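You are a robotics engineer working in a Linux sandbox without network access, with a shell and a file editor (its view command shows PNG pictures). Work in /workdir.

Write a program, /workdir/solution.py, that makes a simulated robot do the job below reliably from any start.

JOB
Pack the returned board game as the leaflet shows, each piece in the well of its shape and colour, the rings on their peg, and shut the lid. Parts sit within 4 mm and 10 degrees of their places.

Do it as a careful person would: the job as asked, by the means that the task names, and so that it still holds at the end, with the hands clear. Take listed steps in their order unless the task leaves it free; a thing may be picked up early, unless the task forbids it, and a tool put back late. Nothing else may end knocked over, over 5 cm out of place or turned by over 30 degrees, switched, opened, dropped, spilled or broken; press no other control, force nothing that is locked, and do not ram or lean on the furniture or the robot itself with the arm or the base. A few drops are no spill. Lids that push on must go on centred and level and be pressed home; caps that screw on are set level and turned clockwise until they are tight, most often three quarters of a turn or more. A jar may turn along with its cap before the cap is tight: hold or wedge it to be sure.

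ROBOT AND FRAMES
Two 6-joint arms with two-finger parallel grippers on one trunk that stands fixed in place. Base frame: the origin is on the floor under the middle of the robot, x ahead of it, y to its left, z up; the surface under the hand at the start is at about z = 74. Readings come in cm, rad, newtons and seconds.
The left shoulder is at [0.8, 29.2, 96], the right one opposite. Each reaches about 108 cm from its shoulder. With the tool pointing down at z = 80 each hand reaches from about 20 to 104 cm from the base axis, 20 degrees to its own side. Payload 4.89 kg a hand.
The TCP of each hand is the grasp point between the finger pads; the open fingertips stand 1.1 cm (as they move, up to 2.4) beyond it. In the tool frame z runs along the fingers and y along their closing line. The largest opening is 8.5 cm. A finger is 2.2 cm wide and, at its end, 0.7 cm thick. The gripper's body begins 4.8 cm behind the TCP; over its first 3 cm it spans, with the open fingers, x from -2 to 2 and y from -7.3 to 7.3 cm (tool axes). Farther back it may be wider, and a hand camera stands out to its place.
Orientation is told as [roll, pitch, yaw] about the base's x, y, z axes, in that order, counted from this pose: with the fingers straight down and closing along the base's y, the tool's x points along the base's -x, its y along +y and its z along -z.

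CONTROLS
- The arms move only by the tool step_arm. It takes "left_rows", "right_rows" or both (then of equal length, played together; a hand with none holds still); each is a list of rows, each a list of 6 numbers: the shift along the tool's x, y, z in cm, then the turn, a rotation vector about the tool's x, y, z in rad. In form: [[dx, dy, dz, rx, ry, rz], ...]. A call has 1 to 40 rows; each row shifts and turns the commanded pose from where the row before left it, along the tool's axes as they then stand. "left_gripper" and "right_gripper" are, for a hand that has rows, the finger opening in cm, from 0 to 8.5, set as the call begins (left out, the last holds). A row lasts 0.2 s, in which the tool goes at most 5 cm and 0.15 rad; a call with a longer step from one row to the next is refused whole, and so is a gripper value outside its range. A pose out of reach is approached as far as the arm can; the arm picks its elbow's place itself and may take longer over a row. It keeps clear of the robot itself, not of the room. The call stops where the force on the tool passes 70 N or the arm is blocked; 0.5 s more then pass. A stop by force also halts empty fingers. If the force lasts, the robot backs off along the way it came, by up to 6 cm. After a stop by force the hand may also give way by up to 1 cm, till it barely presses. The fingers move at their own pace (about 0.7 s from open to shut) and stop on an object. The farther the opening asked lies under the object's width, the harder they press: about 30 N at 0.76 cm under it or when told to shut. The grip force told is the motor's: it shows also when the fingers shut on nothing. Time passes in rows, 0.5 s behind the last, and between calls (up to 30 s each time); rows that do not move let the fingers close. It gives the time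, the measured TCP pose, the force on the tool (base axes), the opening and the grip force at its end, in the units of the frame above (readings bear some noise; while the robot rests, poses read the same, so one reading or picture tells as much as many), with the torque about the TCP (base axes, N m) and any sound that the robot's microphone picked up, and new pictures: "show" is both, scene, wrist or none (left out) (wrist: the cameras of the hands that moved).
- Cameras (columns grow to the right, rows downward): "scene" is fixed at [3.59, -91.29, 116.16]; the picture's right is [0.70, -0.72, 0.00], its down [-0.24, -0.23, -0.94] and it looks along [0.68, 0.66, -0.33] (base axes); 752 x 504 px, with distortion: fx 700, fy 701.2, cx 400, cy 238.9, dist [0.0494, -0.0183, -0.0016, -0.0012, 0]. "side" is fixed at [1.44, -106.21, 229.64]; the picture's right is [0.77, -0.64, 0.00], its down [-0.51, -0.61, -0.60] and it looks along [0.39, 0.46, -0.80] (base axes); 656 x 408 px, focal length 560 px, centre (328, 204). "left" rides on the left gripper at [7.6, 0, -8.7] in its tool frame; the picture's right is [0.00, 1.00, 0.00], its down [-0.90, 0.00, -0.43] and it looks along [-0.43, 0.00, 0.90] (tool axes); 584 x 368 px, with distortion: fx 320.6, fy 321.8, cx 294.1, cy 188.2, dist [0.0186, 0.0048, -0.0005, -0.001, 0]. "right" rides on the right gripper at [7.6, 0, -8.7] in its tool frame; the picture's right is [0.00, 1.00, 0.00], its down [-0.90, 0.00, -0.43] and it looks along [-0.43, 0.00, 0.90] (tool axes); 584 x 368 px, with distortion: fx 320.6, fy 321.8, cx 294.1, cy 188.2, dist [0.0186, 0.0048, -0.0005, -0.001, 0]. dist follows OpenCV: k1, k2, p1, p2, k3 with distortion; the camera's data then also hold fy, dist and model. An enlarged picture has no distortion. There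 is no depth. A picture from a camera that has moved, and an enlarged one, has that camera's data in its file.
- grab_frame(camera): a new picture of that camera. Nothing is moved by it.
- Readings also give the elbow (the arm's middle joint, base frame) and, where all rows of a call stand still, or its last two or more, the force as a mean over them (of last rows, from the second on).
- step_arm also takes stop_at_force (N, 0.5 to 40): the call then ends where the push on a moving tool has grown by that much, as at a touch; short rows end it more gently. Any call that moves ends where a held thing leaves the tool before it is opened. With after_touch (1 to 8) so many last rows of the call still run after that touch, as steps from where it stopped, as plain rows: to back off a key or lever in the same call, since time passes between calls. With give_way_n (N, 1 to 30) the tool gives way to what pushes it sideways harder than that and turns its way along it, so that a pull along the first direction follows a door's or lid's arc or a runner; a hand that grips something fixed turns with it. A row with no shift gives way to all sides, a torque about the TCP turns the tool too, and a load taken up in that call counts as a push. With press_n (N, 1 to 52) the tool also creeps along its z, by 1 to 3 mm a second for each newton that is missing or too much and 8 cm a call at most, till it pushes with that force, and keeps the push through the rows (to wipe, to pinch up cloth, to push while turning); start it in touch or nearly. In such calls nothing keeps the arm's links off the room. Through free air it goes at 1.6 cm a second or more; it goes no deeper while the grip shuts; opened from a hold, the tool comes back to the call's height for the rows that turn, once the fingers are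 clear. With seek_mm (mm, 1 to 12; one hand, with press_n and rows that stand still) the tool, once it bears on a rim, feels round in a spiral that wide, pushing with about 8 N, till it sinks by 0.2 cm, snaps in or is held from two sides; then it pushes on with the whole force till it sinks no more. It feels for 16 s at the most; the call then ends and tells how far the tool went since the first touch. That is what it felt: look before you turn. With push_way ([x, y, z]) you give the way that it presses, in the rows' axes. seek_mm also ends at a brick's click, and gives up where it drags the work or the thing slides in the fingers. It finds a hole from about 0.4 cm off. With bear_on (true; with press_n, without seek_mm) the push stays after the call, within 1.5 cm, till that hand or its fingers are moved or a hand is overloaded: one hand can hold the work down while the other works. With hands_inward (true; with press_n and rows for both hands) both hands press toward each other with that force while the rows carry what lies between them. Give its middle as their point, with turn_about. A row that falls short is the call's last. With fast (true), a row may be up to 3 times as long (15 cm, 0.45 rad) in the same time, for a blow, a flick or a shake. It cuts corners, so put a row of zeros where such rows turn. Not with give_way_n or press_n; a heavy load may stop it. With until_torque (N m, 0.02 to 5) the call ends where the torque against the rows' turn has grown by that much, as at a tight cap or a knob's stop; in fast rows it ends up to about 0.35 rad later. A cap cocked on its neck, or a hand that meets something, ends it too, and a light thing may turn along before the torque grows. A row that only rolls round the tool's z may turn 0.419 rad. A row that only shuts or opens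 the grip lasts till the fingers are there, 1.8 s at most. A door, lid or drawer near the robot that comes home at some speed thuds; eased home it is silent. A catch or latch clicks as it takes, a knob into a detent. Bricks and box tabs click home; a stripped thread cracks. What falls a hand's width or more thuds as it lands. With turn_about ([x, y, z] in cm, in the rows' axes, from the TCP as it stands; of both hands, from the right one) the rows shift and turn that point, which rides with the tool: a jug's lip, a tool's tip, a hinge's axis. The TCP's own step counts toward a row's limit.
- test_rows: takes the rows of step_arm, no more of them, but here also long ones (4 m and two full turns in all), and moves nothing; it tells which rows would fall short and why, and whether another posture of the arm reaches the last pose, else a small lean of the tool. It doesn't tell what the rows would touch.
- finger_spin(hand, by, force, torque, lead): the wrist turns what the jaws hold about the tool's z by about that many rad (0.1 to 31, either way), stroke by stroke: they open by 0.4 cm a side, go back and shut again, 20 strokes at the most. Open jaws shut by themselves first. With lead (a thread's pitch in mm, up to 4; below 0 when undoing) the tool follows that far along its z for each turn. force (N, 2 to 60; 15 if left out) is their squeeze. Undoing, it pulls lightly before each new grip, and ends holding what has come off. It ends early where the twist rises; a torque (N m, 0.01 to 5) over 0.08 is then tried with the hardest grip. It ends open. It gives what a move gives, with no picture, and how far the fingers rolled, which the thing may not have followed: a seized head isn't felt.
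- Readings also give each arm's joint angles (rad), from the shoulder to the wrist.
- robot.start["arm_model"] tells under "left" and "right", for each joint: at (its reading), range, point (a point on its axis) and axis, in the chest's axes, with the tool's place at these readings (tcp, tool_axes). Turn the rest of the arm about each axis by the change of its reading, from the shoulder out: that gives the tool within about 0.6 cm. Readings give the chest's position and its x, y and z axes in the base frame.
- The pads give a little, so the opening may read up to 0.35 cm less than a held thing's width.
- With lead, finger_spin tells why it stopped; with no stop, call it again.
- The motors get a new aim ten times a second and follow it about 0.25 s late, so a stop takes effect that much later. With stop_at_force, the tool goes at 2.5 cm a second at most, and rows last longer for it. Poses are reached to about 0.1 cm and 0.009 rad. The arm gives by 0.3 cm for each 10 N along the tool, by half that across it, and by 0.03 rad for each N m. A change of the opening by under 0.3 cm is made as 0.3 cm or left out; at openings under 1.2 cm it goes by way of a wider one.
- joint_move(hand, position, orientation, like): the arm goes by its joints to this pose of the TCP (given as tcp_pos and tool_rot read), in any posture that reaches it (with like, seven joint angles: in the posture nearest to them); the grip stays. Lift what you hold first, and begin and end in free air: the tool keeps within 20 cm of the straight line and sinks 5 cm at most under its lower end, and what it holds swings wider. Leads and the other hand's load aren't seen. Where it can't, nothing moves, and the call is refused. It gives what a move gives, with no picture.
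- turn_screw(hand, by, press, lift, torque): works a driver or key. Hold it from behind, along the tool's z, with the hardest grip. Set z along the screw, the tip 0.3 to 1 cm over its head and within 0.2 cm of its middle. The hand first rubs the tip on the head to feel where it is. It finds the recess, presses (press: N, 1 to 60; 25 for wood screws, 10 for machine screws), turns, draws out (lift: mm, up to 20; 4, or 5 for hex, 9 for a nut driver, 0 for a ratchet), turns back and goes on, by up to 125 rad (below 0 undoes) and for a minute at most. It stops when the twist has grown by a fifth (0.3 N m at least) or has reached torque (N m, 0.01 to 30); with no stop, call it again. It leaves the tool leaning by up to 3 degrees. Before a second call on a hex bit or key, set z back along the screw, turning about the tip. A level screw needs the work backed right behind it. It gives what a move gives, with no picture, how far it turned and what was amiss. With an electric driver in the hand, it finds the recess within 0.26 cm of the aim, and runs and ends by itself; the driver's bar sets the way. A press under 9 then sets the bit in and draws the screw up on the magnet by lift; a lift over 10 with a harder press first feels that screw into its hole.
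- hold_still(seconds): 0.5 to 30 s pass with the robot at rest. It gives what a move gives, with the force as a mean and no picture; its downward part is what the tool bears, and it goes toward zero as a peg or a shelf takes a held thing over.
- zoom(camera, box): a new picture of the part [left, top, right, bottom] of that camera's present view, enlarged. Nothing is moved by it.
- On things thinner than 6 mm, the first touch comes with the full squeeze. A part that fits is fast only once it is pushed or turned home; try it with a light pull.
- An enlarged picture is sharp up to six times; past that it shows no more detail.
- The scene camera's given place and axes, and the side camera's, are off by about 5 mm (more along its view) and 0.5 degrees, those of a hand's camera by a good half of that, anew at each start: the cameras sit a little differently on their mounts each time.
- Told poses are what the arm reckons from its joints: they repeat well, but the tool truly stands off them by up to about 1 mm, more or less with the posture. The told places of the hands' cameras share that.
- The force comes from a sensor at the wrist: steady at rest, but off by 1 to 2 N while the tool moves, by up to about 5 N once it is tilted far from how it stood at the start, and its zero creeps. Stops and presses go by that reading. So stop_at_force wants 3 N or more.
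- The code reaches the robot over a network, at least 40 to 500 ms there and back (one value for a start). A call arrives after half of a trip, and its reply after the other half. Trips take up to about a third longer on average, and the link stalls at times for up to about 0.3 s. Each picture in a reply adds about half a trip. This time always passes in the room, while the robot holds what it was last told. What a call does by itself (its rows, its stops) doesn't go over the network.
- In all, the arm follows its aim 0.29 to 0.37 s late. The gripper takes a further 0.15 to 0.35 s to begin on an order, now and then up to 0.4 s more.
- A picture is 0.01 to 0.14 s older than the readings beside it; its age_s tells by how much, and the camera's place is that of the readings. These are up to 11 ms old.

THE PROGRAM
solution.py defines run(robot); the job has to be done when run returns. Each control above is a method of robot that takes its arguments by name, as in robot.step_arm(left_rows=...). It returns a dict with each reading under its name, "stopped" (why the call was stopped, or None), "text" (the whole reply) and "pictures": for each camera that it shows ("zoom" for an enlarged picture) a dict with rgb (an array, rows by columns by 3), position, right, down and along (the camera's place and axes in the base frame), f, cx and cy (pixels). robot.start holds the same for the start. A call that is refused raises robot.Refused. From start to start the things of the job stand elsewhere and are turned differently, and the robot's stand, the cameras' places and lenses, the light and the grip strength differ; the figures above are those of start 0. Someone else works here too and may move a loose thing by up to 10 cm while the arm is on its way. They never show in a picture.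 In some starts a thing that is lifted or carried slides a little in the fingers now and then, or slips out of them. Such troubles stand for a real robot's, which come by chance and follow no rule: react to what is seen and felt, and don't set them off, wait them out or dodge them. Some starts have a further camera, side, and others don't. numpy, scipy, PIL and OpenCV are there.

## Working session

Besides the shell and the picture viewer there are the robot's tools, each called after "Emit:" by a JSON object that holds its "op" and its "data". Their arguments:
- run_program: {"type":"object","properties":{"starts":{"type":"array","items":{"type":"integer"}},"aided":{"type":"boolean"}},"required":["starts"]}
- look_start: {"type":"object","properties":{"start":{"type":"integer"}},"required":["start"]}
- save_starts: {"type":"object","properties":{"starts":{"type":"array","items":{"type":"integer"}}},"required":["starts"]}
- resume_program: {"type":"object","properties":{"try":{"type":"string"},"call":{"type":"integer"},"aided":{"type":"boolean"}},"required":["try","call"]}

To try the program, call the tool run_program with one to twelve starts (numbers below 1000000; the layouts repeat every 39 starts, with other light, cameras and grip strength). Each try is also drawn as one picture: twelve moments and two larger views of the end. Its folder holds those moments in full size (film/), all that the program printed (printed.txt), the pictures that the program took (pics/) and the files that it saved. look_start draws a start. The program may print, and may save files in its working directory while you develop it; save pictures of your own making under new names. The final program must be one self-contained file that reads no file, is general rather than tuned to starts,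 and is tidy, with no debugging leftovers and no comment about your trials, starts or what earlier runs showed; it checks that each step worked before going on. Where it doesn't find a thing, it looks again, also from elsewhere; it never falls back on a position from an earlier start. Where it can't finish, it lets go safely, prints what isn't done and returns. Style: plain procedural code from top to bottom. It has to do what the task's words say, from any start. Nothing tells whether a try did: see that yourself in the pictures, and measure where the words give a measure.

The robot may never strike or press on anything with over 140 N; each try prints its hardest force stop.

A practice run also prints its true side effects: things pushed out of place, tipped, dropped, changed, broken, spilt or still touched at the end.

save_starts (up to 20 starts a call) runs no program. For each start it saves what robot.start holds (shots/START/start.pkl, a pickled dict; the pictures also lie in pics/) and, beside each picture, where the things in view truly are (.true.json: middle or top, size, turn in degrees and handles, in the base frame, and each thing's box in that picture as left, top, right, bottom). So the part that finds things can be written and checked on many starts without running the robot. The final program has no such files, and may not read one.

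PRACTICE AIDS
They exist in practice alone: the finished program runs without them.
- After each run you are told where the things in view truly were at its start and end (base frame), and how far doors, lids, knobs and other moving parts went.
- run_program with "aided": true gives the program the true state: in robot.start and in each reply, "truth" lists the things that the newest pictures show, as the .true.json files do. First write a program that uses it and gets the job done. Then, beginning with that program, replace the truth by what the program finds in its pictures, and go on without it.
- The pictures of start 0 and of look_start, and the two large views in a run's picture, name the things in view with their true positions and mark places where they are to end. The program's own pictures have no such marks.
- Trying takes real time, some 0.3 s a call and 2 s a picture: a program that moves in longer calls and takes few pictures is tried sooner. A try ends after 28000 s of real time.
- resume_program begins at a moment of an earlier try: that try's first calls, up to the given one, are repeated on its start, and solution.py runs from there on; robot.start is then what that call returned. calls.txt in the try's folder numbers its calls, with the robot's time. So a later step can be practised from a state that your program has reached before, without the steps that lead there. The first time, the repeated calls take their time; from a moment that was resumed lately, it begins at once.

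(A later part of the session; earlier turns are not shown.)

```bash
cd /workdir && cat src/p6.py src/p9.py
```

```text
# ---------------------------------------------------------------- keeping track of things

EXAMINED = 99  # A piece's scale is that of the picture that it is known from, in pixels a cm.


def picture(hand):
    play_rows(hand, [tool(hand)], show="wrist")
    return view_of(state["reading"]["pictures"][hand], hand)


def belongs(piece, place):
    return (piece["kind"], piece["colour"]) == (place["kind"], place["colour"])


def loose(place=None):
    """The known pieces that lie about, or those of them that belong in this place."""
    return [piece for piece in state["pieces"]
            if piece["place"] is None and "grasp" not in piece and (place is None or belongs(piece, place))]


def filled(place):
    return any(piece["place"] is place for piece in state["pieces"])


def places_for(piece):
    return [place for place in PLACES if not filled(place) and belongs(piece, place)]


def forget(piece):
    """The piece is no longer where it was: the table round there has to be looked over again."""
    state["pieces"] = [kept for kept in state["pieces"] if kept is not piece]
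    piece["score"] = 0
    state["last seen"][piece["colour"]] = middle_of(piece)
    state["unseen"] |= norm((state["cells"] - middle_of(piece))[:, :2], axis=1) < 14


def aligned(kind, T, like):
    """Of the poses that look the same as T, the one nearest to like."""
    ways = SHAPES[kind]["ways"]
    turn = inv(T) @ like
    yaw = np.arctan2(turn[1, 0] - turn[0, 1], turn[0, 0] + turn[1, 1])
    return T @ pose(turn=(yaw - (wrap(yaw, 2 * np.pi / ways) if ways < 24 else 0)) * UP)


def plain(view, points):
    """At which of these points the view would show a piece whole and large enough."""
    eye = camera(view)[:3, 3]
    seen = (norm(points - eye, axis=1) < 54) & (unit(eye - points)[:, 2] > 0.45)
    seen[seen] = in_sight(view, points[seen], border=22) if seen.any() else False
    seen[seen] = ~hidden(eye, points[seen], view["screens"], 0.4)
    for bodies, slack in ((lid_bodies() + state["scenery"], 1.3), (case_bodies(WALLS), 0.5)):
        for chosen, more in ((seen & over_case(points), 0), (seen & ~over_case(points), slack)):
            seen[chosen] = ~hidden(eye, points[chosen], bodies, more)
    return seen


def coloured_share(view, piece):
    """How much of the spot where the piece should show has its colour."""
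    corners = apply(piece["pose"], SHAPES[piece["kind"]]["coloured"][-1])
    points = (corners + corners.mean(0)) / 2
    return sample(np.float32(colours(view)[piece["colour"]]), project(view, points)[None]).mean()


def notice(view):
    """Bring what is known of the loose pieces up to date."""
    wanted = {place["colour"] for place in PLACES if not filled(place)}
    fresh = []
    for new in sorted((piece for colour in wanted for piece in sightings(view, colour, colour in state["last seen"])),
                      key=lambda piece: -piece["score"]):
        near = [old for old in state["pieces"] if norm(middle_of(old) - middle_of(new)) < 2.4]
        if any(old is piece for old in near for piece in fresh) or any("grasp" in old for old in near):
            continue
        if not near:
            state["pieces"].append(new)
        elif new["score"] * new["scale"] > 0.6 * near[0]["score"] * near[0]["scale"]:
            near[0].update(new, pose=aligned(new["kind"], new["pose"], near[0]["pose"]))
        fresh.append(near[0] if near else new)
    for piece in loose():
        if (not any(piece is seen for seen in fresh) and standing(piece) and plain(view, middle_of(piece)[None])[0]
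                and not hidden(camera(view)[:3, 3], middle_of(piece)[None], things(piece), 0.5)[0]
                and coloured_share(view, piece) < 0.25 and fit_piece([view], piece, STANDING)[1] < 0.5):
            forget(piece)
    state["unseen"] &= ~plain(view, state["cells"])
    return fresh


def move_case(T):
    for piece in state["pieces"]:
        if piece["place"]:
            piece["pose"] = T @ inv(state["case"]) @ piece["pose"]
    state["case"] = T


def follow_case(view):
    """Fit the case to the view. If the view shows that it is no longer about there, it counts as lost."""
    if len(case_marks(view, state["case"])) < 45:
        return
    T, _, support = refine([view], state["case"], case_marks, (0.3, 0.3, 0, 0, 0, 0.01), (0.5, 0.3, 0.2, 0.12))
    first = support  # DEV
    for x, y, yaw in grid((0, -1.2, 1.2), (0, -1.2, 1.2), (0, -0.07, 0.07)) if support < 0.6 else ():
        moved, _, share = refine([view], state["case"] @ pose((x, y, 0), yaw * UP), case_marks,
                                 (0.8, 0.8, 0, 0, 0, 0.05), (0.8, 0.5, 0.3, 0.2, 0.12))
        if share > max(0.55, support + 0.1):
            T, support = moved, share
    print("   case", len(case_marks(view, T)), round(support, 2), (T - state["case"])[:2, 3].round(2), round(first, 2))  # DEV
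    state["case lost"] = support < 0.42
    if not state["case lost"]:
        move_case(T)


def imagined(hand, T):
    """The view that this hand's camera would have from this tool pose, with open fingers."""
    lens = state["robot"].start["pictures"][hand]
    return {"hand": hand, "lens": lens, "told": T @ EYE, "size": np.array(lens["rgb"].shape[1::-1]),
            "screens": [placed(body, T) for body in gripper(WIDEST)[0]]}


def vantages(aim, points, distances=(28, 38, 48)):
    """Hands and tool poses from which the aim is in plain view; first those that also show most of the points."""
    leans = np.linspace(-0.8, 0.8, 5)
    turned = tools_at(grid([0], [0], [0], leans, leans, np.arange(8) * np.pi / 4))
    tools = np.concatenate([turned] * len(distances))
    tools[:, :3, 3] = aim - np.concatenate([turned[:, :3, :3] @ (EYE[:3, 3] + far * EYE[:3, 2]) for far in distances])
    points = np.vstack([aim, points])
    near = [body_of(piece) for piece in state["pieces"] if norm(middle_of(piece) - aim) < 7]
    found = []
    for hand in free_hands():
        ways = span(stances_of(hand, tool(hand)[None]), stances_of(hand, tools))
        clear = (clearance(hand, tools, WIDEST, obstacles(hand)) > 1.2) & (tools[:, 2, 3] > CARRY + 3)
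        for T, way in zip(tools[clear], ways[clear]):
            eye, seen = apply(T, EYE[:3, 3]), plain(imagined(hand, T), points)
            if seen[0]:
                seen &= ~hidden(eye, points, near)
                found.append((seen.mean() * unit(eye - aim)[2] / (way + 150), hand, T))
    return [(hand, T) for _, hand, T in sorted(found, key=lambda entry: -entry[0])]


def view_from(choices):
    """A picture from one of these vantages, or None."""
    for hand, T in choices[:15:5]:
        if go(hand, T, WIDEST):
            return picture(hand)
    return None


def close_views(aim, points, count, hands=HANDS, before=()):
    """So many pictures of the aim from near by, each from another side and with the hand turned another way."""
    choices = [(hand, T) for hand, T in vantages(aim, points, (24, 31)) if hand in hands]
    views = list(before)
    for _ in range(count):
        for view in views:
            ray = unit(camera(view)[:3, 3] - aim)
            choices = [(hand, T) for hand, T in choices if unit(apply(T, EYE[:3, 3]) - aim) @ ray < 0.93
                       and apart(T @ EYE, camera(view))[1] > 0.7]
        views += filter(None, [view_from(choices)])
    return views[len(before):]


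def seek_case():
    """Find the case again from farther off."""
    aim = apply(state["case"], UP)
    views = list(filter(None, [view_from(vantages(aim, apply(state["case"], prism(INNER, 1)), (45,)))]))
    views += close_views(aim, apply(state["case"], prism(INNER, 1)), 2, before=views)
    old = state["case"]
    find_case(views)
    new, _, support = refine(views, state["case"], case_marks, ON_TABLE, (0.5, 0.3, 0.2, 0.12))
    state["case"], state["case lost"] = old, False
    print("   sought", round(support, 2), (new - old)[:2, 3].round(2))  # DEV
    if support > 0.45:
        move_case(new)


def seats(place):
    """The poses in which a piece sits in this place."""
    ways = SHAPES[place["kind"]]["ways"]
    return [state["case"] @ place["pose"] @ pose(turn=2 * np.pi * n / ways * UP) for n in range(ways)]


def sits_in(place, T):
    """Whether a piece in this pose is home in the place."""
    error = inv(state["case"] @ place["pose"]) @ aligned(place["kind"], T, state["case"])
    length = np.ptp(SHAPES[place["kind"]]["outline"][:, 0])
    return (norm(error[:2, 3]) < 0.38 and abs(error[2, 3]) < 0.28 and norm(turn_of(error)) < 0.18
            and norm(error[2, :2]) < 0.55 / length)


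def examine(kind, colour, aim, views=()):
    """Look round the aim from several sides for a piece that may lie any way, on the table or in the case.

    Tells whether it was found; then it is added to the known pieces.
    """
    piece = {"kind": kind, "colour": colour, "score": 0, "place": None}
    views, aim = list(views), np.r_[aim[:2], TABLE + 2]
    for count, radius in ((3, 7), (2, 1.5)):
        views += close_views(aim, aim + prism(polygon(12, radius), -0.3, 0.7), count, before=views)
        if not views:
            return False
        for view in views[-count:]:
            follow_case(view)
        T, score = locate(views, kind, colour, aim, [state["case"] @ place["pose"] for place in places_for(piece)])
        piece.update(pose=T, score=score)
        print("   examine", kind, colour, len(views), round(float(score), 2), apply(inv(state["case"]), middle_of(piece)).round(1), round(np.degrees(np.arccos(min(1, T[2, 2])))))  # DEV
        if score < 0.35:
            break
        aim = middle_of(piece)
    if score < 0.45:
        return False
    for place in places_for(piece):
        if sits_in(place, T):
            piece.update(place=place, pose=state["case"] @ place["pose"])
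    piece["scale"] = 10 if standing(piece) else EXAMINED
    state["pieces"].append(piece)
    return True


def examine_again(piece, views=()):
    forget(piece)
    return examine(piece["kind"], piece["colour"], middle_of(piece), views)


def search(place):
    """Look over the parts of the table that haven't been seen, till a piece for this place shows."""
    cells = state["cells"]
    solids = state["scenery"] + case_bodies([solid(prism(OUTER, 0, WALL))])
    open_table = np.min([outside(body, cells) for body in solids], 0) > 1
    open_table &= ~hidden(cells.mean(0) + 999 * UP, cells, lid_bodies(), -2)
    start = state["last seen"].get(place["colour"], apply(state["case"], (0, 18, 0)))
    tried = np.zeros(len(cells), bool)
    for _ in range(16):
        points = cells[state["unseen"] & open_table & ~tried]
        if loose(place) or not len(points):
            break
        points = points[np.argsort(norm(points - start, axis=1))][:150]
        view = view_from(vantages(points[0], points))
        print("   search", place["kind"], points[0], len(points), view and view["hand"])  # DEV
        tried |= norm(cells - points[0], axis=1) < (4.5 if view else 7)
        if view:
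            notice(view)
    return bool(loose(place))


def overview(shift):
    """Pictures of the whole table from high above, by both hands' cameras."""
    for hand in HANDS:
        glide(hand, shifted(tool(hand), UP * (112 - tool(hand)[2, 3])))
    glide("right", shifted(home("right"), 6 * UP))
    views = []
    for hand in HANDS:
        s = side(hand)
        for stance in ([62, 4 * s, 112, 0, 0.1, 0], [84, 46 * s, 112, 0.1 * s, 0, -0.9 * s],
                       [66, 40 * s, 112, 0, -0.12, 0], [60, 38 * s, 112, 0, 0.1, 0]):
            glide(hand, shifted(tools_at(stance)[0], (-shift, -shift * s, 0)))
            views.append(picture(hand))
        state["tint"][hand] = table_tint(views[-4:])
        glide(hand, home(hand))
    return views


def survey():
    """Find the case, its lid, the other things and the pieces. Tells whether the case was found."""
    for shift in (0, 6, 3):
        views = overview(shift)
        if find_case(views) > 0.35:
            break
    else:
        return False
    for hand in HANDS:
        calibrate(hand, [view for view in views if view["hand"] == hand])
    state["lid"] = state["open"] = measure_lid(views, np.radians(np.arange(90, 131, 8)))[0]
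    state["scenery"], state["top"] = find_scenery(views), find_top(views)
    cells = grid(np.arange(40, 135, 2), np.arange(-90, 90, 2), [TABLE + 1])
    state["cells"] = cells[outside(state["top"], cells) < -1]
    state["unseen"] = np.ones(len(state["cells"]), bool)
    for hand in HANDS:
        own = [view for view in views if view["hand"] == hand]
        own += close_views(apply(state["case"], (0, -2, 1)), apply(state["case"], prism(INNER, 2)), 3, [hand])
        calibrate(hand, own)
        print("calibrated", hand, len(own), state["mount"][hand][:3, 3].round(2))  # DEV
    for view in views:
        notice(view)
    state["first case"] = state["case"]
    return True


# ---------------------------------------------------------------- the job

def check_case():
    """Look into the case from several sides, and make sure of every piece in it."""
    views = close_views(apply(state["case"], (0, 0, 5)), apply(state["case"], prism(grown(INNER, -3), 3)), 3)
    for view in views:
        follow_case(view)
    for piece in [piece for piece in state["pieces"] if piece["place"]]:
        covered = any(norm(middle_of(known) - middle_of(piece) - UP) < 0.5 for known in state["pieces"])
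        marks = piece_marks(piece["kind"], covers(piece))
        if not covered and sum(len(marks(view, piece["pose"])) for view in views) > 25:
            check_seat(piece, views)


def look_closer(place):
    pieces = loose(place)
    for piece in pieces:
        examine_again(piece)
    if any(over_case(middle_of(piece)) for piece in pieces):
        check_case()
    return bool(pieces)


def look_in_case(place):
    return not loose(place) and any(examine(place["kind"], place["colour"], apply(state["case"], (x, 0, 0)))
                                    for x in (-8, 8))


def look_everywhere(place):
    if loose(place):
        return False
    state["unseen"][:] = True
    state["last seen"].setdefault(place["colour"], state["case"][:3, 3])
    return True


def pack(place):
    """Bring a piece into this place. Where none is found or none can be brought, try the remedies in turn."""
    print(place["colour"], place["kind"], state["reading"]["time_s"])  # DEV
    remedies = 2 * [draw_case, clear_behind, look_closer, dig_out, dig_out, set_aside, nudge, dig_out, set_aside, nudge,
                    dig_out, look_in_case, look_everywhere]
    for state["tries"] in range(24):
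        if state["case lost"]:
            seek_case()
        if filled(place) or not remedies:
            break
        first = places_for(place)[0]
        piece, plan = best_plan(first) if search(first) else (None, None)
        if plan and take(piece, plan):
            deliver(plan, first)
        if not plan:  # DEV
            print("   no plan", [(piece["pose"][:2, 3].round(), round(piece["score"], 2)) for piece in loose(place)])  # DEV
        while not plan and remedies and not remedies.pop(0)(first):
            pass


def run(robot):
    state.update(robot=robot, reading=robot.start, pieces=[], scenery=[], tint={}, lid=np.radians(115), tries=0,
                 mount={hand: np.eye(4) for hand in HANDS}, load=dict.fromkeys(HANDS), dice=np.random.default_rng(0))
    state.update({"lid holders": {}, "last seen": {}, "case lost": False})
    if not survey():
        print("Not done: the case was not found.")
        return
    print(len(state["pieces"]), "pieces")  # DEV
    for _ in range(3):
        for place in PLACES:
            if not filled(place):
                pack(place)
        check_case()
        if all(map(filled, PLACES)):
            break
    missing = [place for place in PLACES if not filled(place)]
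    for place in missing:
        print(f"Not done: the {place['colour']} {place['kind']} is not in its place.")
    if missing or not shut_lid():
        print("Not done: the lid is not shut.")
    for hand in HANDS:
        go(hand, home(hand))
```

```bash
cd /workdir && cat src/dev.py 2>/dev/null || cat dev.py; cat off.py; cat ih.py; cat w14.py; cat resume.sh; cat mk.sh fin.sh build.sh; ls; ls runs 2>/dev/null | tail -30
```

```text
# ---- development recorder
import pickle as _pickle, traceback as _tb, time as _time, builtins as _b
_run = run
BUDGET = 1000
_out = open("dev.txt", "w")
def print(*a):
    text = " ".join(str(x) for x in a)
    _out.write(text + "\n"); _out.flush()
    if text[:1].isupper(): _b.print(text)
class _Recorder:
    def __init__(s, robot): s._r = robot; s.start = robot.start; s.Refused = robot.Refused; s.t0 = _time.time(); s.log = []; s.states = {}
    def __getattr__(s, name):
        f = getattr(s._r, name)
        def call(**k):
            if len(s.log) > BUDGET or _time.time() - s.t0 > BUDGET * 2.6: raise RuntimeError("budget")
            r = f(**k); q = dict(r)
            if "heard" in r["text"]: _out.write(f"  <call {len(s.log)}: {[x for x in r['text'].splitlines() if 'heard' in x]}>\n")
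            if r.get("stopped") and "as much as was asked" not in r["stopped"]: _out.write(f"  <call {len(s.log)}: {r['stopped'][:90]}>\n")
            if q.get("pictures"):
                q["pictures"] = {c: {a: (cv2.imencode(".png", b)[1] if a == "rgb" else b) for a, b in p.items()} for c, p in q["pictures"].items()}
                _out.write(f"  [picture at call {len(s.log)}, t {r.get('time_s')}]\n")
                s.states[len(s.log)] = _pickle.dumps({a: b for a, b in state.items() if a not in ("robot", "reading", "fits")})
            s.log.append((name, k, q)); return r
        return call
def run(robot):
    r = _Recorder(robot); t = _time.time()
    try: _run(r)
    except Exception: print("CRASH", "budget" if "budget" in _tb.format_exc()[-30:] else _tb.format_exc()[-700:])
    print("Took", round(_time.time() - t), "s real,", len(r.log), "calls")
    _pickle.dump((robot.start, r.log), open("log.pkl", "wb")); _pickle.dump(r.states, open("states.pkl", "wb"))

DROP = DROPS
_deliver, _dropped = deliver, set()
def deliver(plan, place):
    rng = np.random.default_rng(int(state["case"][0, 3] * 1000) + len(state["robot"].log))
    hand = plan["hand"]; piece = state["load"][hand]
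    if id(place) not in _dropped and sits_in(place, plan["goal"]) and holding(hand):
        _dropped.add(id(place))
        if rng.random() < DROP * {"beacon": 2, "ring": 1.2, "boat": 0.8}.get(piece["kind"], 0.3):
            for _ in range(8):
                goal = shifted(raised(piece, plan["goal"]) @ piece["grasp"], (*rng.normal(size=2) * 2.5, 0))
                if over_case(goal[:3, 3]) and clearance(hand, goal[None], 4.0, obstacles(hand, piece))[0] > 0.5:
                    go(hand, goal); print("   TESTDROP"); set_fingers(hand, plan["width"] + 1.0); break
    return _deliver(plan, place)
import sys,glob,time
from logs import *
from mont import mont
from truth import truth
for f in sorted(glob.glob('/workdir/src/p*.py')): exec(compile(open(f).read(),f,'exec'))
np.set_printoptions(precision=2,suppress=True,linewidth=200)
KIND={'die':'die','pack':'card pack','boat':'boat','timer':'sand timer','ring':'ring','tile':'island'}
def true_pieces(s):
    out=[]
    for t in truth(s%39):
        w=t['name'].split(); T=pose([*t['centre'][:2],74],[0,0,np.radians(t['yaw'])])
        if w[-1]=='case': case=T; continue
        k=KIND[w[-1]]; out.append(dict(kind=k,colour={'ring':'orange','island':'green','sand timer':'black'}.get(k,w[0]),pose=T))
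    return case,out
def survey_views(d):
    state.update(mount={h:np.eye(4) for h in HANDS},scenery=[],pieces=[]); state['lid holders']={}; V=[]
    for c,p,r in pics(d):
        state['reading']=r; V.append(view_of(p,c))
    state['tint']={h:table_tint([v for v in V if v['hand']==h]) for h in HANDS}
    return V
S12=[1, 2, 6, 7, 9, 11, 17, 23, 30, 33, 34, 38]
def draw_body(im,v,b,col=(255,0,255),k=1):
    h=cv2.convexHull(np.float32(project(v,b['corners']))); cv2.polylines(im,[np.int32(((h+.5)*k-.5)*16)],True,col,1,cv2.LINE_AA,4)
def draw_pts(im,v,Q,col=(0,0,255),k=1):
    for q in project(v,Q): cv2.circle(im,tuple(np.int32(((q+.5)*k-.5)*16)),14,col,-1,cv2.LINE_AA,4)
def bgr(v,k=1): return cv2.resize(np.ascontiguousarray(v['lens']['rgb'][...,::-1]),None,fx=k,fy=k,interpolation=cv2.INTER_CUBIC)
class _R: pass
def restore(d,call,cache={}):
    if d not in cache: cache[d]=load(d),pickle.load(open(f'/workdir/runs/{d}/states.pkl','rb'))
    (start,log),S=cache[d]; state.clear(); state.update(pickle.loads(S[call])); r=log[call][2]; state['reading']=r; state.setdefault('lid holders',{}); state.setdefault('tries',0); state.setdefault('dice',np.random.default_rng(0))
    state['robot']=_R(); state['robot'].start=start
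    for p in state['pieces']:
        if p['place']: p['place']=[q for q in PLACES if np.allclose(q['pose'],p['place']['pose'])][0]
    h=list(r['pictures'])[0]; return view_of(r['pictures'][h],h)
def drawn(v,k=2,case=True):
    im=bgr(v,k)
    if case and 'case' in state:
        m=case_marks(v,state['case'])
        if len(m): draw_pts(im,v,apply(state['case'],m[:,:3]),(0,255,255),k)
    for p in state['pieces']:
        m=piece_marks(p['kind'],[])(v,p['pose'])
        if len(m): draw_pts(im,v,apply(p['pose'],m[:,:3]),(255,0,255),k)
    return im
exec(open('off.py').read())
IH=pickle.load(open('inhand.pkl','rb'))
def ih_view(e):
    state.clear(); state.update(e['state']); state['lid holders']={}
    shot=dict(e['shot']); shot['rgb']=cv2.imdecode(shot['rgb'],1); return view_of(shot,e['hand'])
def ih_crop(e,v,poses,k=3,half=42):
    im=bgr(v,k)
    for T,col in poses:
        m=piece_marks(e['kind'],[])(v,T)
        if len(m): draw_pts(im,v,apply(T,m[:,:3]),col,k)
    x,y=np.int32(project(v,apply(tool(e['hand'])@inv(e['nominal']),SHAPES[e['kind']]['middle']))*k); h=half*k
    im=cv2.copyMakeBorder(im,h,h,h,h,0)[y:y+2*h,x:x+2*h].copy(); cv2.putText(im,f"{e['run'][-2:]} {e['call']}",(3,14),0,0.5,(0,0,255),1); return im
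exec(open('off.py').read())
import re,os
# collects every in-hand picture with its state
out=[]
for d in sorted(os.listdir('runs')):
    if d[:3] not in ('025','033'): continue
    L=open(f'runs/{d}/dev.txt').read().splitlines(); n=0
    for i,l in enumerate(L):
        if l.startswith('   take'): n=0; nominal=None
        if l.startswith('   load'):
            c=int(re.search(r'call (\d+)',L[i-1])[1]); v=restore(d,c); p=state['load'][v['hand']]
            if n==0: nominal=p['grasp'].copy()
            s={k:state[k] for k in ('mount','tint','case','lid','reading','pieces','scenery')}; s['reading']={k:x for k,x in s['reading'].items() if k not in('pictures','text')}
            shot=dict(v['lens']); shot['rgb']=cv2.imencode('.png',shot['rgb'])[1]
            out.append(dict(run=d,call=c,n=n,kind=p['kind'],colour=p['colour'],grasp=p['grasp'].copy(),nominal=nominal,state=pickle.loads(pickle.dumps(s)),shot=shot,hand=v['hand'],line=l,after=L[i+1:i+4])); n+=1
    restore.__defaults__[0].clear()
pickle.dump(out,open('inhand.pkl','wb')); print(len(out))
#!/bin/bash
# usage: resume.sh RUN PICTURECALL 'python body'
cd /workdir
cat > /tmp/t_res.py <<F
def run(robot):
    import pickle
    state.update(pickle.loads(pickle.load(open("/workdir/runs/$1/states.pkl", "rb"))[$2]))
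    state.update(robot=robot, reading=robot.start); state.setdefault("lid holders", {})
    for p in state["pieces"]:
        if p["place"]: p["place"] = [q for q in PLACES if np.allclose(q["pose"], p["place"]["pose"])][0]
    lenses = pickle.load(open("/workdir/runs/$1/log.pkl", "rb"))[0]["pictures"]
    robot.start["pictures"] = lenses
$(echo "$3" | sed 's/^/    /')
F
./build.sh src/p4*.py src/p5.py src/p6.py src/p7.py src/p8.py src/p8b.py src/p9.py /tmp/t_res.py
#!/bin/bash
cd /workdir; ./build.sh src/p4*.py src/p5.py src/p6.py src/p7.py src/p8.py src/p8b.py src/p9.py
#!/bin/bash
cd /workdir; cat src/p1.py src/p2.py src/p3.py src/p4a.py src/p4b.py src/p5.py src/p6.py src/p7.py src/p8.py src/p8b.py src/p9.py | grep -v '# DEV$' > ${1:-solution.py}; python3 -m py_compile ${1:-solution.py}
#!/bin/bash
# joins the parts and the recorder; DROPS = share of test drops
cd /workdir; cat src/p1.py src/p2.py src/p3.py "$@" dev.py | sed "s/DROP = DROPS/DROP = ${DROPS:-0}/; s/^BUDGET = 1000/BUDGET = ${BUDGET:-1000}/" > solution.py; python3 -m py_compile solution.py
__pycache__
a1.py
a2.py
ba0.pkl
ba_case.py
ba_piece.py
build.sh
c1.py
c10.py
c2.py
c3.py
c4.py
c5.py
c6.py
c7.py
c8.py
c9.py
calls.py
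crops.py
dev.py
e1.py
e10.py
e11.py
e2.py
e3.py
e4.py
e5.py
e6.py
e7.py
e8.py
e9.py
ed.py
f1.py
f2.py
f3.py
f4.py
f5.py
f6.py
fin.sh
g.py
g2.py
g3.py
g4.py
g5.py
h2.py
h3.py
h4.py
h5.py
h6.py
h7.py
hard.py
ih.py
inhand.pkl
leant.py
lib0.py
link.py
lint.py
logs.py
mk.sh
mont.py
o1.txt
o2.txt
odd.py
off.py
pics
resume.sh
runs
see.py
shots
show.sh
solution.py
src
src_v1
src_v2
src_v3
src_v4
src_v5
src_v6
src_v7
start0
stats.py
t1.py
t2.py
t3.py
t4.py
t5.py
t6.py
t7.py
t8.py
truth.py
v
views0.pkl
views1.pkl
vis0.py
w1.py
w10.py
w11.py
w12.py
w13.py
w14.py
w15.py
w16.py
w17.py
w18.py
w19.py
w2.py
w3.py
w4.py
w5.py
w6.py
w7.py
w8.py
w9.py
wedged.pkl
why.py
025_start65
025_start66
025_start67
025_start68
025_start69
025_start70
025_start71
026_start60
027_start60
028_start41
028_start44
028_start63
028_start67
028_start70
029_start60
030_start60
031_start60
032_start60
033_start72
033_start73
033_start74
033_start75
033_start76
033_start77
033_start78
033_start79
033_start80
033_start81
033_start82
033_start83
```

```bash
cd /workdir && cat w13.py && cat w19.py && cat ed.py && export OMP_NUM_THREADS=1 && python3 w13.py && ls -la v/*.png | tail -5; grep -n "seated\|down\|load\|entry" runs/033_start73/dev.txt | head -30
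```

```text
exec(open('off.py').read())
import re
ims=[]
for d,first in (('033_start73',[47,62]),('033_start74',[54,60])):
    L=open(f'runs/{d}/dev.txt').read().splitlines()
    k=[i for i,l in enumerate(L) if l.startswith('   lid ')][0]
    cs=[int(re.search(r'call (\d+)',l)[1]) for l in L[:k] if 'picture at' in l][-3:]
    for c in first+cs:
        v=restore(d,c); im=bgr(v,4); T=state['case']@PLACES[0]['pose']
        draw_pts(im,v,apply(T,line_of(DIE,1.9,0.3)[:,:3]),(255,0,255),4)
        x,y=np.int32(project(v,apply(T,[0,0,1]))*4); x=np.clip(x,150,im.shape[1]-150); y=np.clip(y,150,im.shape[0]-150)
        im=im[y-150:y+150,x-150:x+150].copy(); cv2.putText(im,f'{d[-2:]} {c}',(5,25),0,0.8,(0,0,255),2); ims.append(im)
mont(ims,'v/a.png',5,300)
exec(open('off.py').read())
for d in sys.argv[1:]:
    start,log=load(d); S=pickle.load(open(f'runs/{d}/states.pkl','rb')); calls=[c for c in S if 14<c<200]
    for hand in HANDS:
        V=[]
        for c in calls:
            if hand in log[c][2]['pictures']:
                v=restore(d,c)
                if 'case' in state and len(case_marks(v,state['case']))>120: v['tool']=tool(hand); v['told0']=v['told']; v['pcs']=state['pieces']; V.append(v)
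        if len(V)<6: continue
        V=V[::max(1,len(V)//14)]; case0=state['case']; mount0=state['mount'][hand]; M0=inv(V[0]['tool'])@V[0]['told0']
        def marks(v,T): state['pieces']=v['pcs']; return case_marks(v,T)
        out=[]
        for mode in ('told','tool'):
            for v in V: v['told']=v['told0'] if mode=='told' else v['tool']@M0
            state['mount'][hand]=mount0
            C,seat,s=refine(V,case0,marks,ON_TABLE,(0.5,0.3,0.2,0.15),mount_spread=(0.1,0.1,0.1,0.002,0.002,0.002)); state['mount'][hand]=mount0@seat
            P=np.array([refine([v],C,marks,(0.3,0.3,0,0,0,0.0001),(0.5,0.3,0.2,0.12))[0][:2,3] for v in V])
            out.append(f"{mode} s {s:.2f} sd {P.std(0).round(3).tolist()} at {C[:2,3].round(2).tolist()}")
        print(d,hand,len(V),*out,flush=True)
    restore.__defaults__[0].clear()
def sub(f,a,b,n=1):
    f='/workdir/src/'+f; s=open(f).read(); assert s.count(a)>=1,(f,a); assert n==0 or s.count(a)==n,(f,a,s.count(a)); open(f,'w').write(s.replace(a,b))
def between(f,a,b,new):
    f='/workdir/src/'+f; s=open(f).read(); i=s.index(a); j=s.index(b,i) if b else len(s); open(f,'w').write(s[:i]+new+s[j:])
-rw-r--r-- 1 agent agent  899228 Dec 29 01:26 v/a.png
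-rw-r--r-- 1 agent agent 4207675 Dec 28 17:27 v/b.png
-rw-r--r-- 1 agent agent 1887318 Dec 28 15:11 v/c.png
24:   load 0.76 0.84 [-0.01  0.05  0.35] [ 0.   -0.04  0.  ]
27:   load 0.94 0.94 [-0.03  0.04 -0.  ] [-0. -0.  0.]
29:   entry [ 0.05 -0.02  1.2 ]
30:   down stopped in row 9  [ 0.03 -0.01  0.46]
32:   load 0.84 0.84 [0.02 0.03 0.  ] [-0. -0.  0.]
35:   load 0.93 0.93 [-0.06  0.03 -0.  ] [-0. -0.  0.]
37:   entry [-0.01 -0.01  1.14]
38:   down stopped in row 8  [-0.01 -0.01  0.44]
41:   seated 0.97 [-0.07  0.24  0.01] die
47:   load 0.72 1.04 [-0.14  0.08  0.15] [-0.    0.02  0.  ]
50:   load 1.02 1.02 [-0.04  0.07 -0.  ] [-0. -0.  0.]
52:   entry [-0.02  0.03  1.06]
53:   down stopped in row 11 [ 0.03 -0.06 -0.11]
56:   seated 1.05 [-0.12 -0.02 -0.  ] die
62:   load 0.71 0.71 [ 0.02  0.03 -0.  ] [ 0.   -0.    0.01]
65:   load 0.9 0.9 [0.03 0.05 0.01] [-0.  0.  0.]
67:   entry [0.08 0.07 1.05]
68:   down stopped in row 11 [-0.04 -0.05  0.02]
71:   seated 0.86 [-0.02 -0.01 -0.  ] card pack
77:   load 0.71 0.71 [-0.03  0.06  0.  ] [ 0.   -0.    0.01]
80:   load 0.8 0.8 [-0.01  0.06  0.  ] [-0.   -0.    0.01]
82:   entry [ 0.01 -0.04  1.05]
83:   down stopped in row 11 [ 0.05 -0.06 -0.05]
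86:   seated 0.9 [-0.02 -0.05 -0.  ] card pack
92:   load 0.81 0.81 [0.02 0.15 0.01] [ 0. -0. -0.]
98:   load 0.92 0.92 [-0.05 -0.09  0.01] [-0.  0. -0.]
101:   load 0.96 0.96 [-0.04 -0.1  -0.  ] [-0.  0. -0.]
103:   entry [0.03 0.08 1.12]
104:   down stopped in row 11 [-0.03 -0.04  0.02]
107:   seated 0.98 [-0.03 -0.04 -0.01] boat
```

```bash
cd /workdir && cat src/p8.py src/p8b.py
```

```text
# ---------------------------------------------------------------- the lid

CAGE, AJAR = 7.0, 0.2


def cage(hold, angle, depth=2.0):
    """The tool pose with an end of the lid loosely between the fingers, which reach so deep past its farther edge.

    A hold is the end, the distance from the hinge, the tool's lean and its swing, and the way round of the fingers.
    """
    end, along, lean, swing, flip = hold
    lid = lid_pose(angle)
    z = (state["case"] @ pose(turn=swing * UP))[:3, 0] * -end * np.sin(lean) - UP * np.cos(lean)
    inward = unit(z - lid[:3, 1] * (z @ lid[:3, 1]))
    y = -end * np.cross(inward, lid[:3, 1])
    sine, cosine = -inward @ lid[:3, 2], y @ lid[:3, 2]
    tips = apply(lid, (end * OUTER[2, 0], -along, LID_TOP * (sine < 0))) + depth * inward
    tips += y * np.copysign(LID_TOP + depth * abs(sine), sine) / cosine / 2
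    return frame(flip * y, z, tips - tip(CAGE) * z)


def lid_holds():
    """The hands and holds that can lead the open lid down till it is ajar, the best first."""
    holds = grid((-1, 1), (19.5, 16, 12), (0.96, 0.8), (0, -0.35, 0.35, -0.7, 0.7), (-1, 1))
    found = []
    for hand in HANDS:
        gaps = clearance(hand, np.array([cage(hold, state["open"], -3) for hold in holds]), CAGE, obstacles(hand))
        plays, yaws = [], []
        for angle in np.linspace(state["open"], AJAR, 10):
            tools = np.array([cage(hold, angle) for hold in holds])
            gaps = np.minimum(gaps, supposing({"lid": angle}, lambda: clearance(hand, tools, CAGE, obstacles(hand))))
            plays.append(links(hand, tools)[1])
            yaws.append(stances_of(hand, tools)[:, 5])
        costs = -0.3 * holds[:, 1] - 5 * holds[:, 2] + 2 * abs(holds[:, 3]) - 0.5 * np.min(plays, 0).clip(max=6)
        good = (gaps > 0.15) & (abs(np.diff(yaws, axis=0)).max(0) < 1)
        found += [(cost, hand, hold) for cost, hold in zip(costs[good], holds[good])]
    return [(hand, hold) for _, hand, hold in sorted(found, key=lambda entry: entry[0])]


def swing_lid(hand, hold, start, end):
    shares = (1 - np.cos(np.linspace(0, np.pi, 39))) / 2
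    return play_rows(hand, [cage(hold, start + (end - start) * share) for share in shares[1:]], stop_at_force=18)


def seen_ajar(view):
    """Whether the view shows wood where the sides of the lid stand when it is ajar."""
    T = lid_pose(AJAR - 0.04)
    sides = apply(T, np.vstack([line_of(LID[:4, :2], level, 1)[:, :3] for level in (0.8, 1.7, 2.6)]))
    sides = sides[in_sight(view, sides) & ~hidden(camera(view)[:3, 3], sides, [placed(LID_BODIES[0], T)], -0.05)]
    print("   ajar", len(sides), sample(np.float32(colours(view)["wood"]), project(view, sides)[None]).mean())  # DEV
    return len(sides) > 0 and sample(np.float32(colours(view)["wood"]), project(view, sides)[None]).mean() > 0.7


def lower_lid(hand, hold):
    """Take the open lid between the fingers and lead it down till it is ajar. Tells whether it is seen to be so."""
    if not go(hand, cage(hold, state["lid"], -3), CAGE):
        return False
    if not feel(hand, cage(hold, state["lid"]), 0.5, 8):
        let_go_of_lid(hand)
        return False
    if swing_lid(hand, hold, state["lid"], AJAR) and seen_ajar(picture(hand)):
        state["lid"], state["lid holders"] = AJAR, {hand: tool(hand)}
        return True
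    raise_lid(hand, hold)
    return False


def raise_lid(hand, hold):
    """Lead the lid back till it rests open, and let go of it."""
    now = min(np.arange(AJAR, state["open"], 0.01), key=lambda angle: apart(cage(hold, angle), tool(hand))[0])
    state["lid holders"] = {hand: tool(hand)}
    go(other(hand), home(other(hand)))
    swing_lid(hand, hold, now, state["open"])
    let_go_of_lid(hand)


def let_go_of_lid(hand):
    """Draw the fingers off the open lid, and see where it and the case stand."""
    glide(hand, tool(hand) @ pose(-6 * UP))
    state["lid"], state["lid holders"] = state["open"], {}
    views = close_views(apply(state["case"], (0, 5, 2)), apply(lid_pose(state["open"]), LID), 1)
    for view in views:
        follow_case(view)
    angle, support = measure_lid(views, state["open"] - np.array([0, 0.1, 0.2]))
    print("   raised", round(np.degrees(angle), 1), round(np.degrees(state["open"]), 1), round(support, 2))  # DEV
    if support > 0.5 and not state["case lost"]:
        state["lid"] = angle


def barred_pieces():
    return [piece for piece in loose() if not picks(piece)]


def clear_behind(place):
    """One hand holds the lid low, while the other brings out what the open lid hides or bars."""
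    behind = state["cells"][state["unseen"] & (norm(state["cells"] - apply(state["case"], (0, 19, 1)), axis=1) < 24)
                            & (apply(inv(state["case"]), state["cells"])[:, 1] > 14)]
    stuck = barred_pieces()
    if any(over_case(middle_of(piece)) for piece in loose(place)):
        return False
    best = 0, None, None
    for hand, hold in {(hand, *hold[[0, 3, 4]]): (hand, hold) for hand, hold in lid_holds()[::-1]}.values():
        scene = {"lid": AJAR, "lid holders": {hand: cage(hold, AJAR)}}
        merit = sum(supposing(scene, lambda: min(len(picks(piece)), 30) ** 0.3)
                    * (5 if piece["kind"] == place["kind"] else 1) for piece in stuck)
        if not loose(place) and len(behind):
            merit += 5 * supposing(scene, lambda: min(len(vantages(behind.mean(0), behind)), 30) ** 0.3)
        best = max(best, (merit * (1 + hold[1] / 200), hand, hold), key=lambda entry: entry[0])
    _, hand, hold = best
    print("   behind", len(stuck), len(behind), best)  # DEV
    if not hand or not lower_lid(hand, hold):
        return False
    view = view_from(vantages(behind.mean(0), behind)) if len(behind) else None
    if view:
        notice(view)
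    for _ in range(10):
        search(place)
        stuck = supposing({"lid": state["open"], "lid holders": {}}, barred_pieces)
        plans = ((piece, wanted, relay(piece, picks(piece), wanted))
                 for piece in stuck for wanted in places_for(piece)[:1])
        piece, wanted, plan = next((entry for entry in plans if entry[2]), (None, None, None))
        if not plan:
            break
        if take(piece, plan):
            deliver(plan, wanted)
    raise_lid(hand, hold)
    return True


def ease_home(hand, hold):
    """Bring the lower fingertip down to the wall's edge and draw it slowly out, so that the lid sinks softly."""
    end, along, _, _, flip = hold
    T = cage(hold, AJAR)
    ends = apply(inv(T) @ lid_pose(0), [(end * OUTER[2, 0], -along + aside, 0) for aside in (-5, 5)])
    edge = np.array([ends[0] + (ends[1] - ends[0]) * (x - ends[0, 0]) / (ends[1] - ends[0])[0] for x in (-1.1, 1.1)])
    _, y, z = edge[edge[:, 2].argmin()] + [0, flip * CAGE / 2, -tip(CAGE)]
    for shift, step in (((0, 0, z), 0.2), ((0, y + 0.2 * flip, z), 0.1), ((0, y - 0.5 * flip, z - 0.5), 0.03)):
        if not feel(hand, T @ pose(shift), step, 12):
            break
    glide(hand, tool(hand) @ pose(-4 * UP))


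def lid_is_shut():
    """Touch the lid near its front edge, and tell by the height whether it is shut."""
    tools = tools_at([[*apply(state["case"], (x, y, WALL + LID_TOP + tip(0) + 2)), 0, 0, yaw]
                      for y in (-8, -2) for x in (0, -11, 11) for yaw in (0, np.pi / 2)])
    choices = [(hand, T) for hand in HANDS for T in tools[clearance(hand, tools, 0, obstacles(hand)) > 1]]
    for hand, T in sorted(choices, key=lambda choice: apart(tool(choice[0]), home(choice[0]))[0] < 2)[:3]:
        if go(hand, shifted(T, 3 * UP), 0):
            feel(hand, shifted(T, -2.6 * UP), 0.2, 4)
            gap = tool(hand)[2, 3] - (T[2, 3] - 2)
            print("   gap", gap)  # DEV
            glide(hand, shifted(T, 6 * UP))
            return abs(gap) < 0.4
    return False


def shut_lid():
    for attempt in range(4):
        if state["case lost"]:
            seek_case()
        holds = lid_holds()
        if not holds:
            break
        hand, hold = holds[4 * attempt % len(holds)]
        print("   lid", hand, hold)  # DEV
        if lower_lid(hand, hold):
            state["lid"], state["lid holders"] = 0.0, {}
            ease_home(hand, hold)
            return lid_is_shut()
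        print("LID failed", state["reading"]["stopped"])  # DEV
    return False


# ---------------------------------------------------------------- making room

WALL_PINCHES = [(np.eye(3)[axis], 0.55, (x, y, 2.4), 0.6, 0) for axis, x, y in
                [(0, end * 16.33, y) for end in (-1, 1) for y in (-6, 0, 6)] + [(1, x, -10.83) for x in (-10, 0, 10)]]


def effort(place):
    """The cost of the easiest way to set a piece into this place in its turn; infinite if there is none."""
    before = itertools.takewhile(lambda earlier: earlier is not place, PLACES)
    seated = [{**earlier, "pose": state["case"] @ earlier["pose"]} for earlier in before]
    T = state["case"] @ place["pose"]
    holds, widths, costs = map(np.array, zip(*grasps(T, SHAPES[place["kind"]]["pinches"])))
    return min((costs + stroke_costs(hand, T @ holds, (widths + SNUG).round(1), UP * (CARRY - T[2, 3]),
                                     supposing({"pieces": seated}, lambda: obstacles(hand)))).min() for hand in HANDS)


def draw_case(place):
    """Where no hand can reach this place, draw the case a little nearer by its wall, and turn it a little."""
    def efforts(T, places):
        return supposing({"case": T}, lambda: sum(min(effort(place), 30) for place in places))

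    start = state["case"]
    if efforts(start, [place]) < 8:
        return False
    goals = [shifted(state["first case"] @ pose(turn=yaw * UP), (*shift, 0))
             for yaw in np.linspace(-0.38, 0.38, 5) for shift in polygon(12, 4.0)[4:9]]
    goals = [T for T in goals if efforts(T, [place]) < 8]
    if not goals:
        return False
    goal = min(goals, key=lambda T: efforts(T, [place for place in PLACES if not filled(place)]))
    way = [shifted(start @ pose(turn=share * turn_of(inv(start) @ goal)), share * (goal - start)[:3, 3])
           for share in (1 - np.cos(np.linspace(0, np.pi, 30))) / 2]
    swept = solid(np.vstack([apply(T, prism(rectangle(33.2, 27) + [0, 2.4], -9, 9)) for T in way[::7]]))
    print("   draw", (goal - start)[:2, 3].round(1), turn_of(inv(start) @ goal).round(2))  # DEV
    for piece in loose():
        if outside(swept, body_of(piece)["corners"]).min() < 1.5:
            barred = state["unseen"] | (outside(swept, state["cells"]) < 7)
            plan = supposing({"unseen": barred}, lambda: relay(piece, picks(piece), None))
            if plan and take(piece, plan):
                deliver(plan, places_for(piece)[0])
    holds, _, costs = map(np.array, zip(*grasps(start, WALL_PINCHES)))
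    costs = {hand: costs + sum(stroke_costs(hand, T @ holds, np.full(len(holds), 2.2), 6 * UP,
                                            supposing({"case": T}, lambda: obstacles(hand)))
                               for T in (start, goal)) for hand in HANDS}
    hand = min(HANDS, key=lambda hand: costs[hand].min())
    hold = holds[costs[hand].argmin()]
    print("   hold", hand, hold[:3, 3].round(1), round(costs[hand].min(), 1))  # DEV
    if costs[hand].min() == np.inf or not go(hand, shifted(start @ hold, 6 * UP), 2.2):
        return False
    if feel(hand, start @ hold, 0.4):
        set_fingers(hand, 0)
        play_rows(hand, [T @ hold for T in way], stop_at_force=20)
        move_case(min(way, key=lambda T: apart(T @ hold, tool(hand))[0]))
        set_fingers(hand, 2.2)
    glide(hand, shifted(tool(hand), 6 * UP), 2)
    seek_case()
    return True


def dig_out(place):
    """Bring a piece that no sound grip suits to a free spot on the table by a slight one."""
    for piece in loose(place):
        plan = relay(piece, picks(piece, slight_grasps(piece)), None)
        if plan:
            print("   dig", round(plan["width"], 2), round(plan["goal"][2, 2], 1))  # DEV
            if take(piece, plan):
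                deliver(plan, places_for(piece)[0])
            return True
    return False


def in_the_way(piece, pick):
    """The other pieces that bar this pick, the highest first."""
    tools = np.array([shifted(piece["pose"], share * pick["lift"]) @ pick["grasp"] for share in (0, 0.1, 0.33, 0.66)])
    return sorted((known for known in state["pieces"] if 0 < norm(middle_of(known) - middle_of(piece)) < 14
                   and clearance(pick["hand"], tools, pick["opening"], [body_of(known)]).min() < 0.1),
                  key=lambda known: -middle_of(known)[2])


def set_aside(place):
    """Put the neighbours on the table that keep the fingers from a piece for this place, and dig it out."""
    for piece in loose(place):
        options = supposing({"pieces": [piece]}, lambda: picks(piece, slight_grasps(piece)))
        options = [(pick["cost"], in_the_way(piece, pick)) for pick in sorted(options, key=lambda p: p["cost"])[:200]]
        _, neighbours = min((pair for pair in options if pair[1]), default=(0, []),
                            key=lambda pair: pair[0] + 3 * len(pair[1]))
        print("   aside", len(options), [(known["colour"], known["kind"]) for known in neighbours])  # DEV
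        for neighbour in neighbours:
            plan = relay(neighbour, picks(neighbour), None)
            if plan and take(neighbour, plan):
                deliver(plan, places_for(neighbour)[0])
        if neighbours:
            examine_again(piece)
            dig_out(place)
            return True
    return False


def shoves(piece):
    """Short level moves after which the piece could be gripped, the most promising first."""
    inside = over_case(middle_of(piece))
    found, slight = [], slight_grasps(piece) if inside else ()
    for way in prism(polygon(12, 1), 0) @ state["case"][:3, :3].T:
        moves = np.arange(0.5, 3.1 if inside else 6.1, 0.5)[:, None] * way
        moves = moves[obstructed(piece, moves).cumsum() == 0]
        if len(moves) > 1 and outside(state["top"], middle_of(piece) + moves[-1]) < -3:
            moved = {**piece, "pose": shifted(piece["pose"], moves[-1])}
            pieces = [moved] + [known for known in loose() if known is not piece]
            merit = sum(min(supposing({"pieces": pieces, "lid": lid}, lambda: len(picks(moved, slight))), 100) ** 0.3
                        for lid in ([state["lid"]] if inside else [state["lid"], AJAR]))
            if merit or inside:
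                found.append((merit + state["dice"].random(), moves[-1]))
    return [move for _, move in sorted(found, key=lambda entry: -entry[0])]


def touches(piece, move):
    """The best way to make this move with the shut fingertips: its cost, hand and tool pose, and if from on top."""
    skin, T = SHAPES[piece["kind"]]["skin"], piece["pose"]
    points, normals = apply(T, skin[:, :3]), skin[:, 3:] @ T[:3, :3].T
    aside, height = abs((points - middle_of(piece)) @ np.cross(unit(move), UP)), points[:, 2] - foot(piece, T)
    on_top, behind = normals[:, 2] > 0.85, (normals @ unit(move) < -0.6) & (normals[:, 2] > -0.1)
    chosen = state["dice"].permutation(np.flatnonzero((on_top | behind) & (aside < 1.3) & (height < 3)))[:30]
    leans = np.vstack([[0, 0], polygon(8, 0.45), polygon(16, 0.85)])
    turned = tools_at([[0, 0, 0, *lean, yaw] for lean in leans for yaw in np.arange(12) * np.pi / 6])
    ends = prism(rectangle(2.2, 1.4), tip(0)) @ turned[:, :3, :3].transpose(0, 2, 1)
    tools = np.tile(turned, (len(chosen), 1, 1, 1))
    for n, poses in zip(chosen, tools):
        shares = np.exp(-8 * ends @ normals[n])[..., None]
        poses[:, :3, 3] = points[n] + 0.25 * normals[n] - (shares * ends).sum(1) / shares.sum(1)
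    tools, chosen, best = tools.reshape(-1, 4, 4), np.repeat(chosen, len(turned)), (np.inf, None, None, None)
    for hand in free_hands() if len(chosen) else ():
        costs = (3 * on_top + 2 * aside + 0.6 * height)[chosen] + 3 * (1 + tools[:, 2, 2])
        for share in (0, 0.5, 1):
            live = costs < np.inf
            costs[live] += stroke_costs(hand, pose(share * move) @ tools[live], np.zeros(live.sum()), 6 * UP,
                                        obstacles(hand, piece if share else None)) / 2
        n = costs.argmin()
        best = min(best, (costs[n], hand, tools[n], on_top[chosen[n]]), key=lambda entry: entry[0])
    return best


def nudge(place):
    """Push or draw a piece that can't be gripped where it lies to a spot where it can."""
    for piece in loose(place):
        for move in shoves(piece)[:5]:
            _, hand, T, on_top = touches(piece, move)
            if hand and go(hand, shifted(T, 6 * UP), 0):
                free = feel(hand, shifted(T, 1.5 * UP), 0.5) and feel(hand, shifted(T, -0.9 * on_top * UP), 0.15, 4)
                T = tool(hand)
                push = {"stop_at_force": 6} if free else {"press_n": 4, "push_way": (-T[2, :3]).tolist()}
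                play_rows(hand, [shifted(T, share * move) for share in np.linspace(0.07, 1.05, 15)], **push)
                print("   nudge", hand, on_top, free, (move @ state["case"][:3, :3]).round(1), ((tool(hand) - T)[:3, 3] @ state["case"][:3, :3]).round(1), str(state["reading"]["stopped"])[:40])  # DEV
                glide(hand, shifted(tool(hand), 6 * UP), 2)
                examine_again(piece)
                return True
    return False
```

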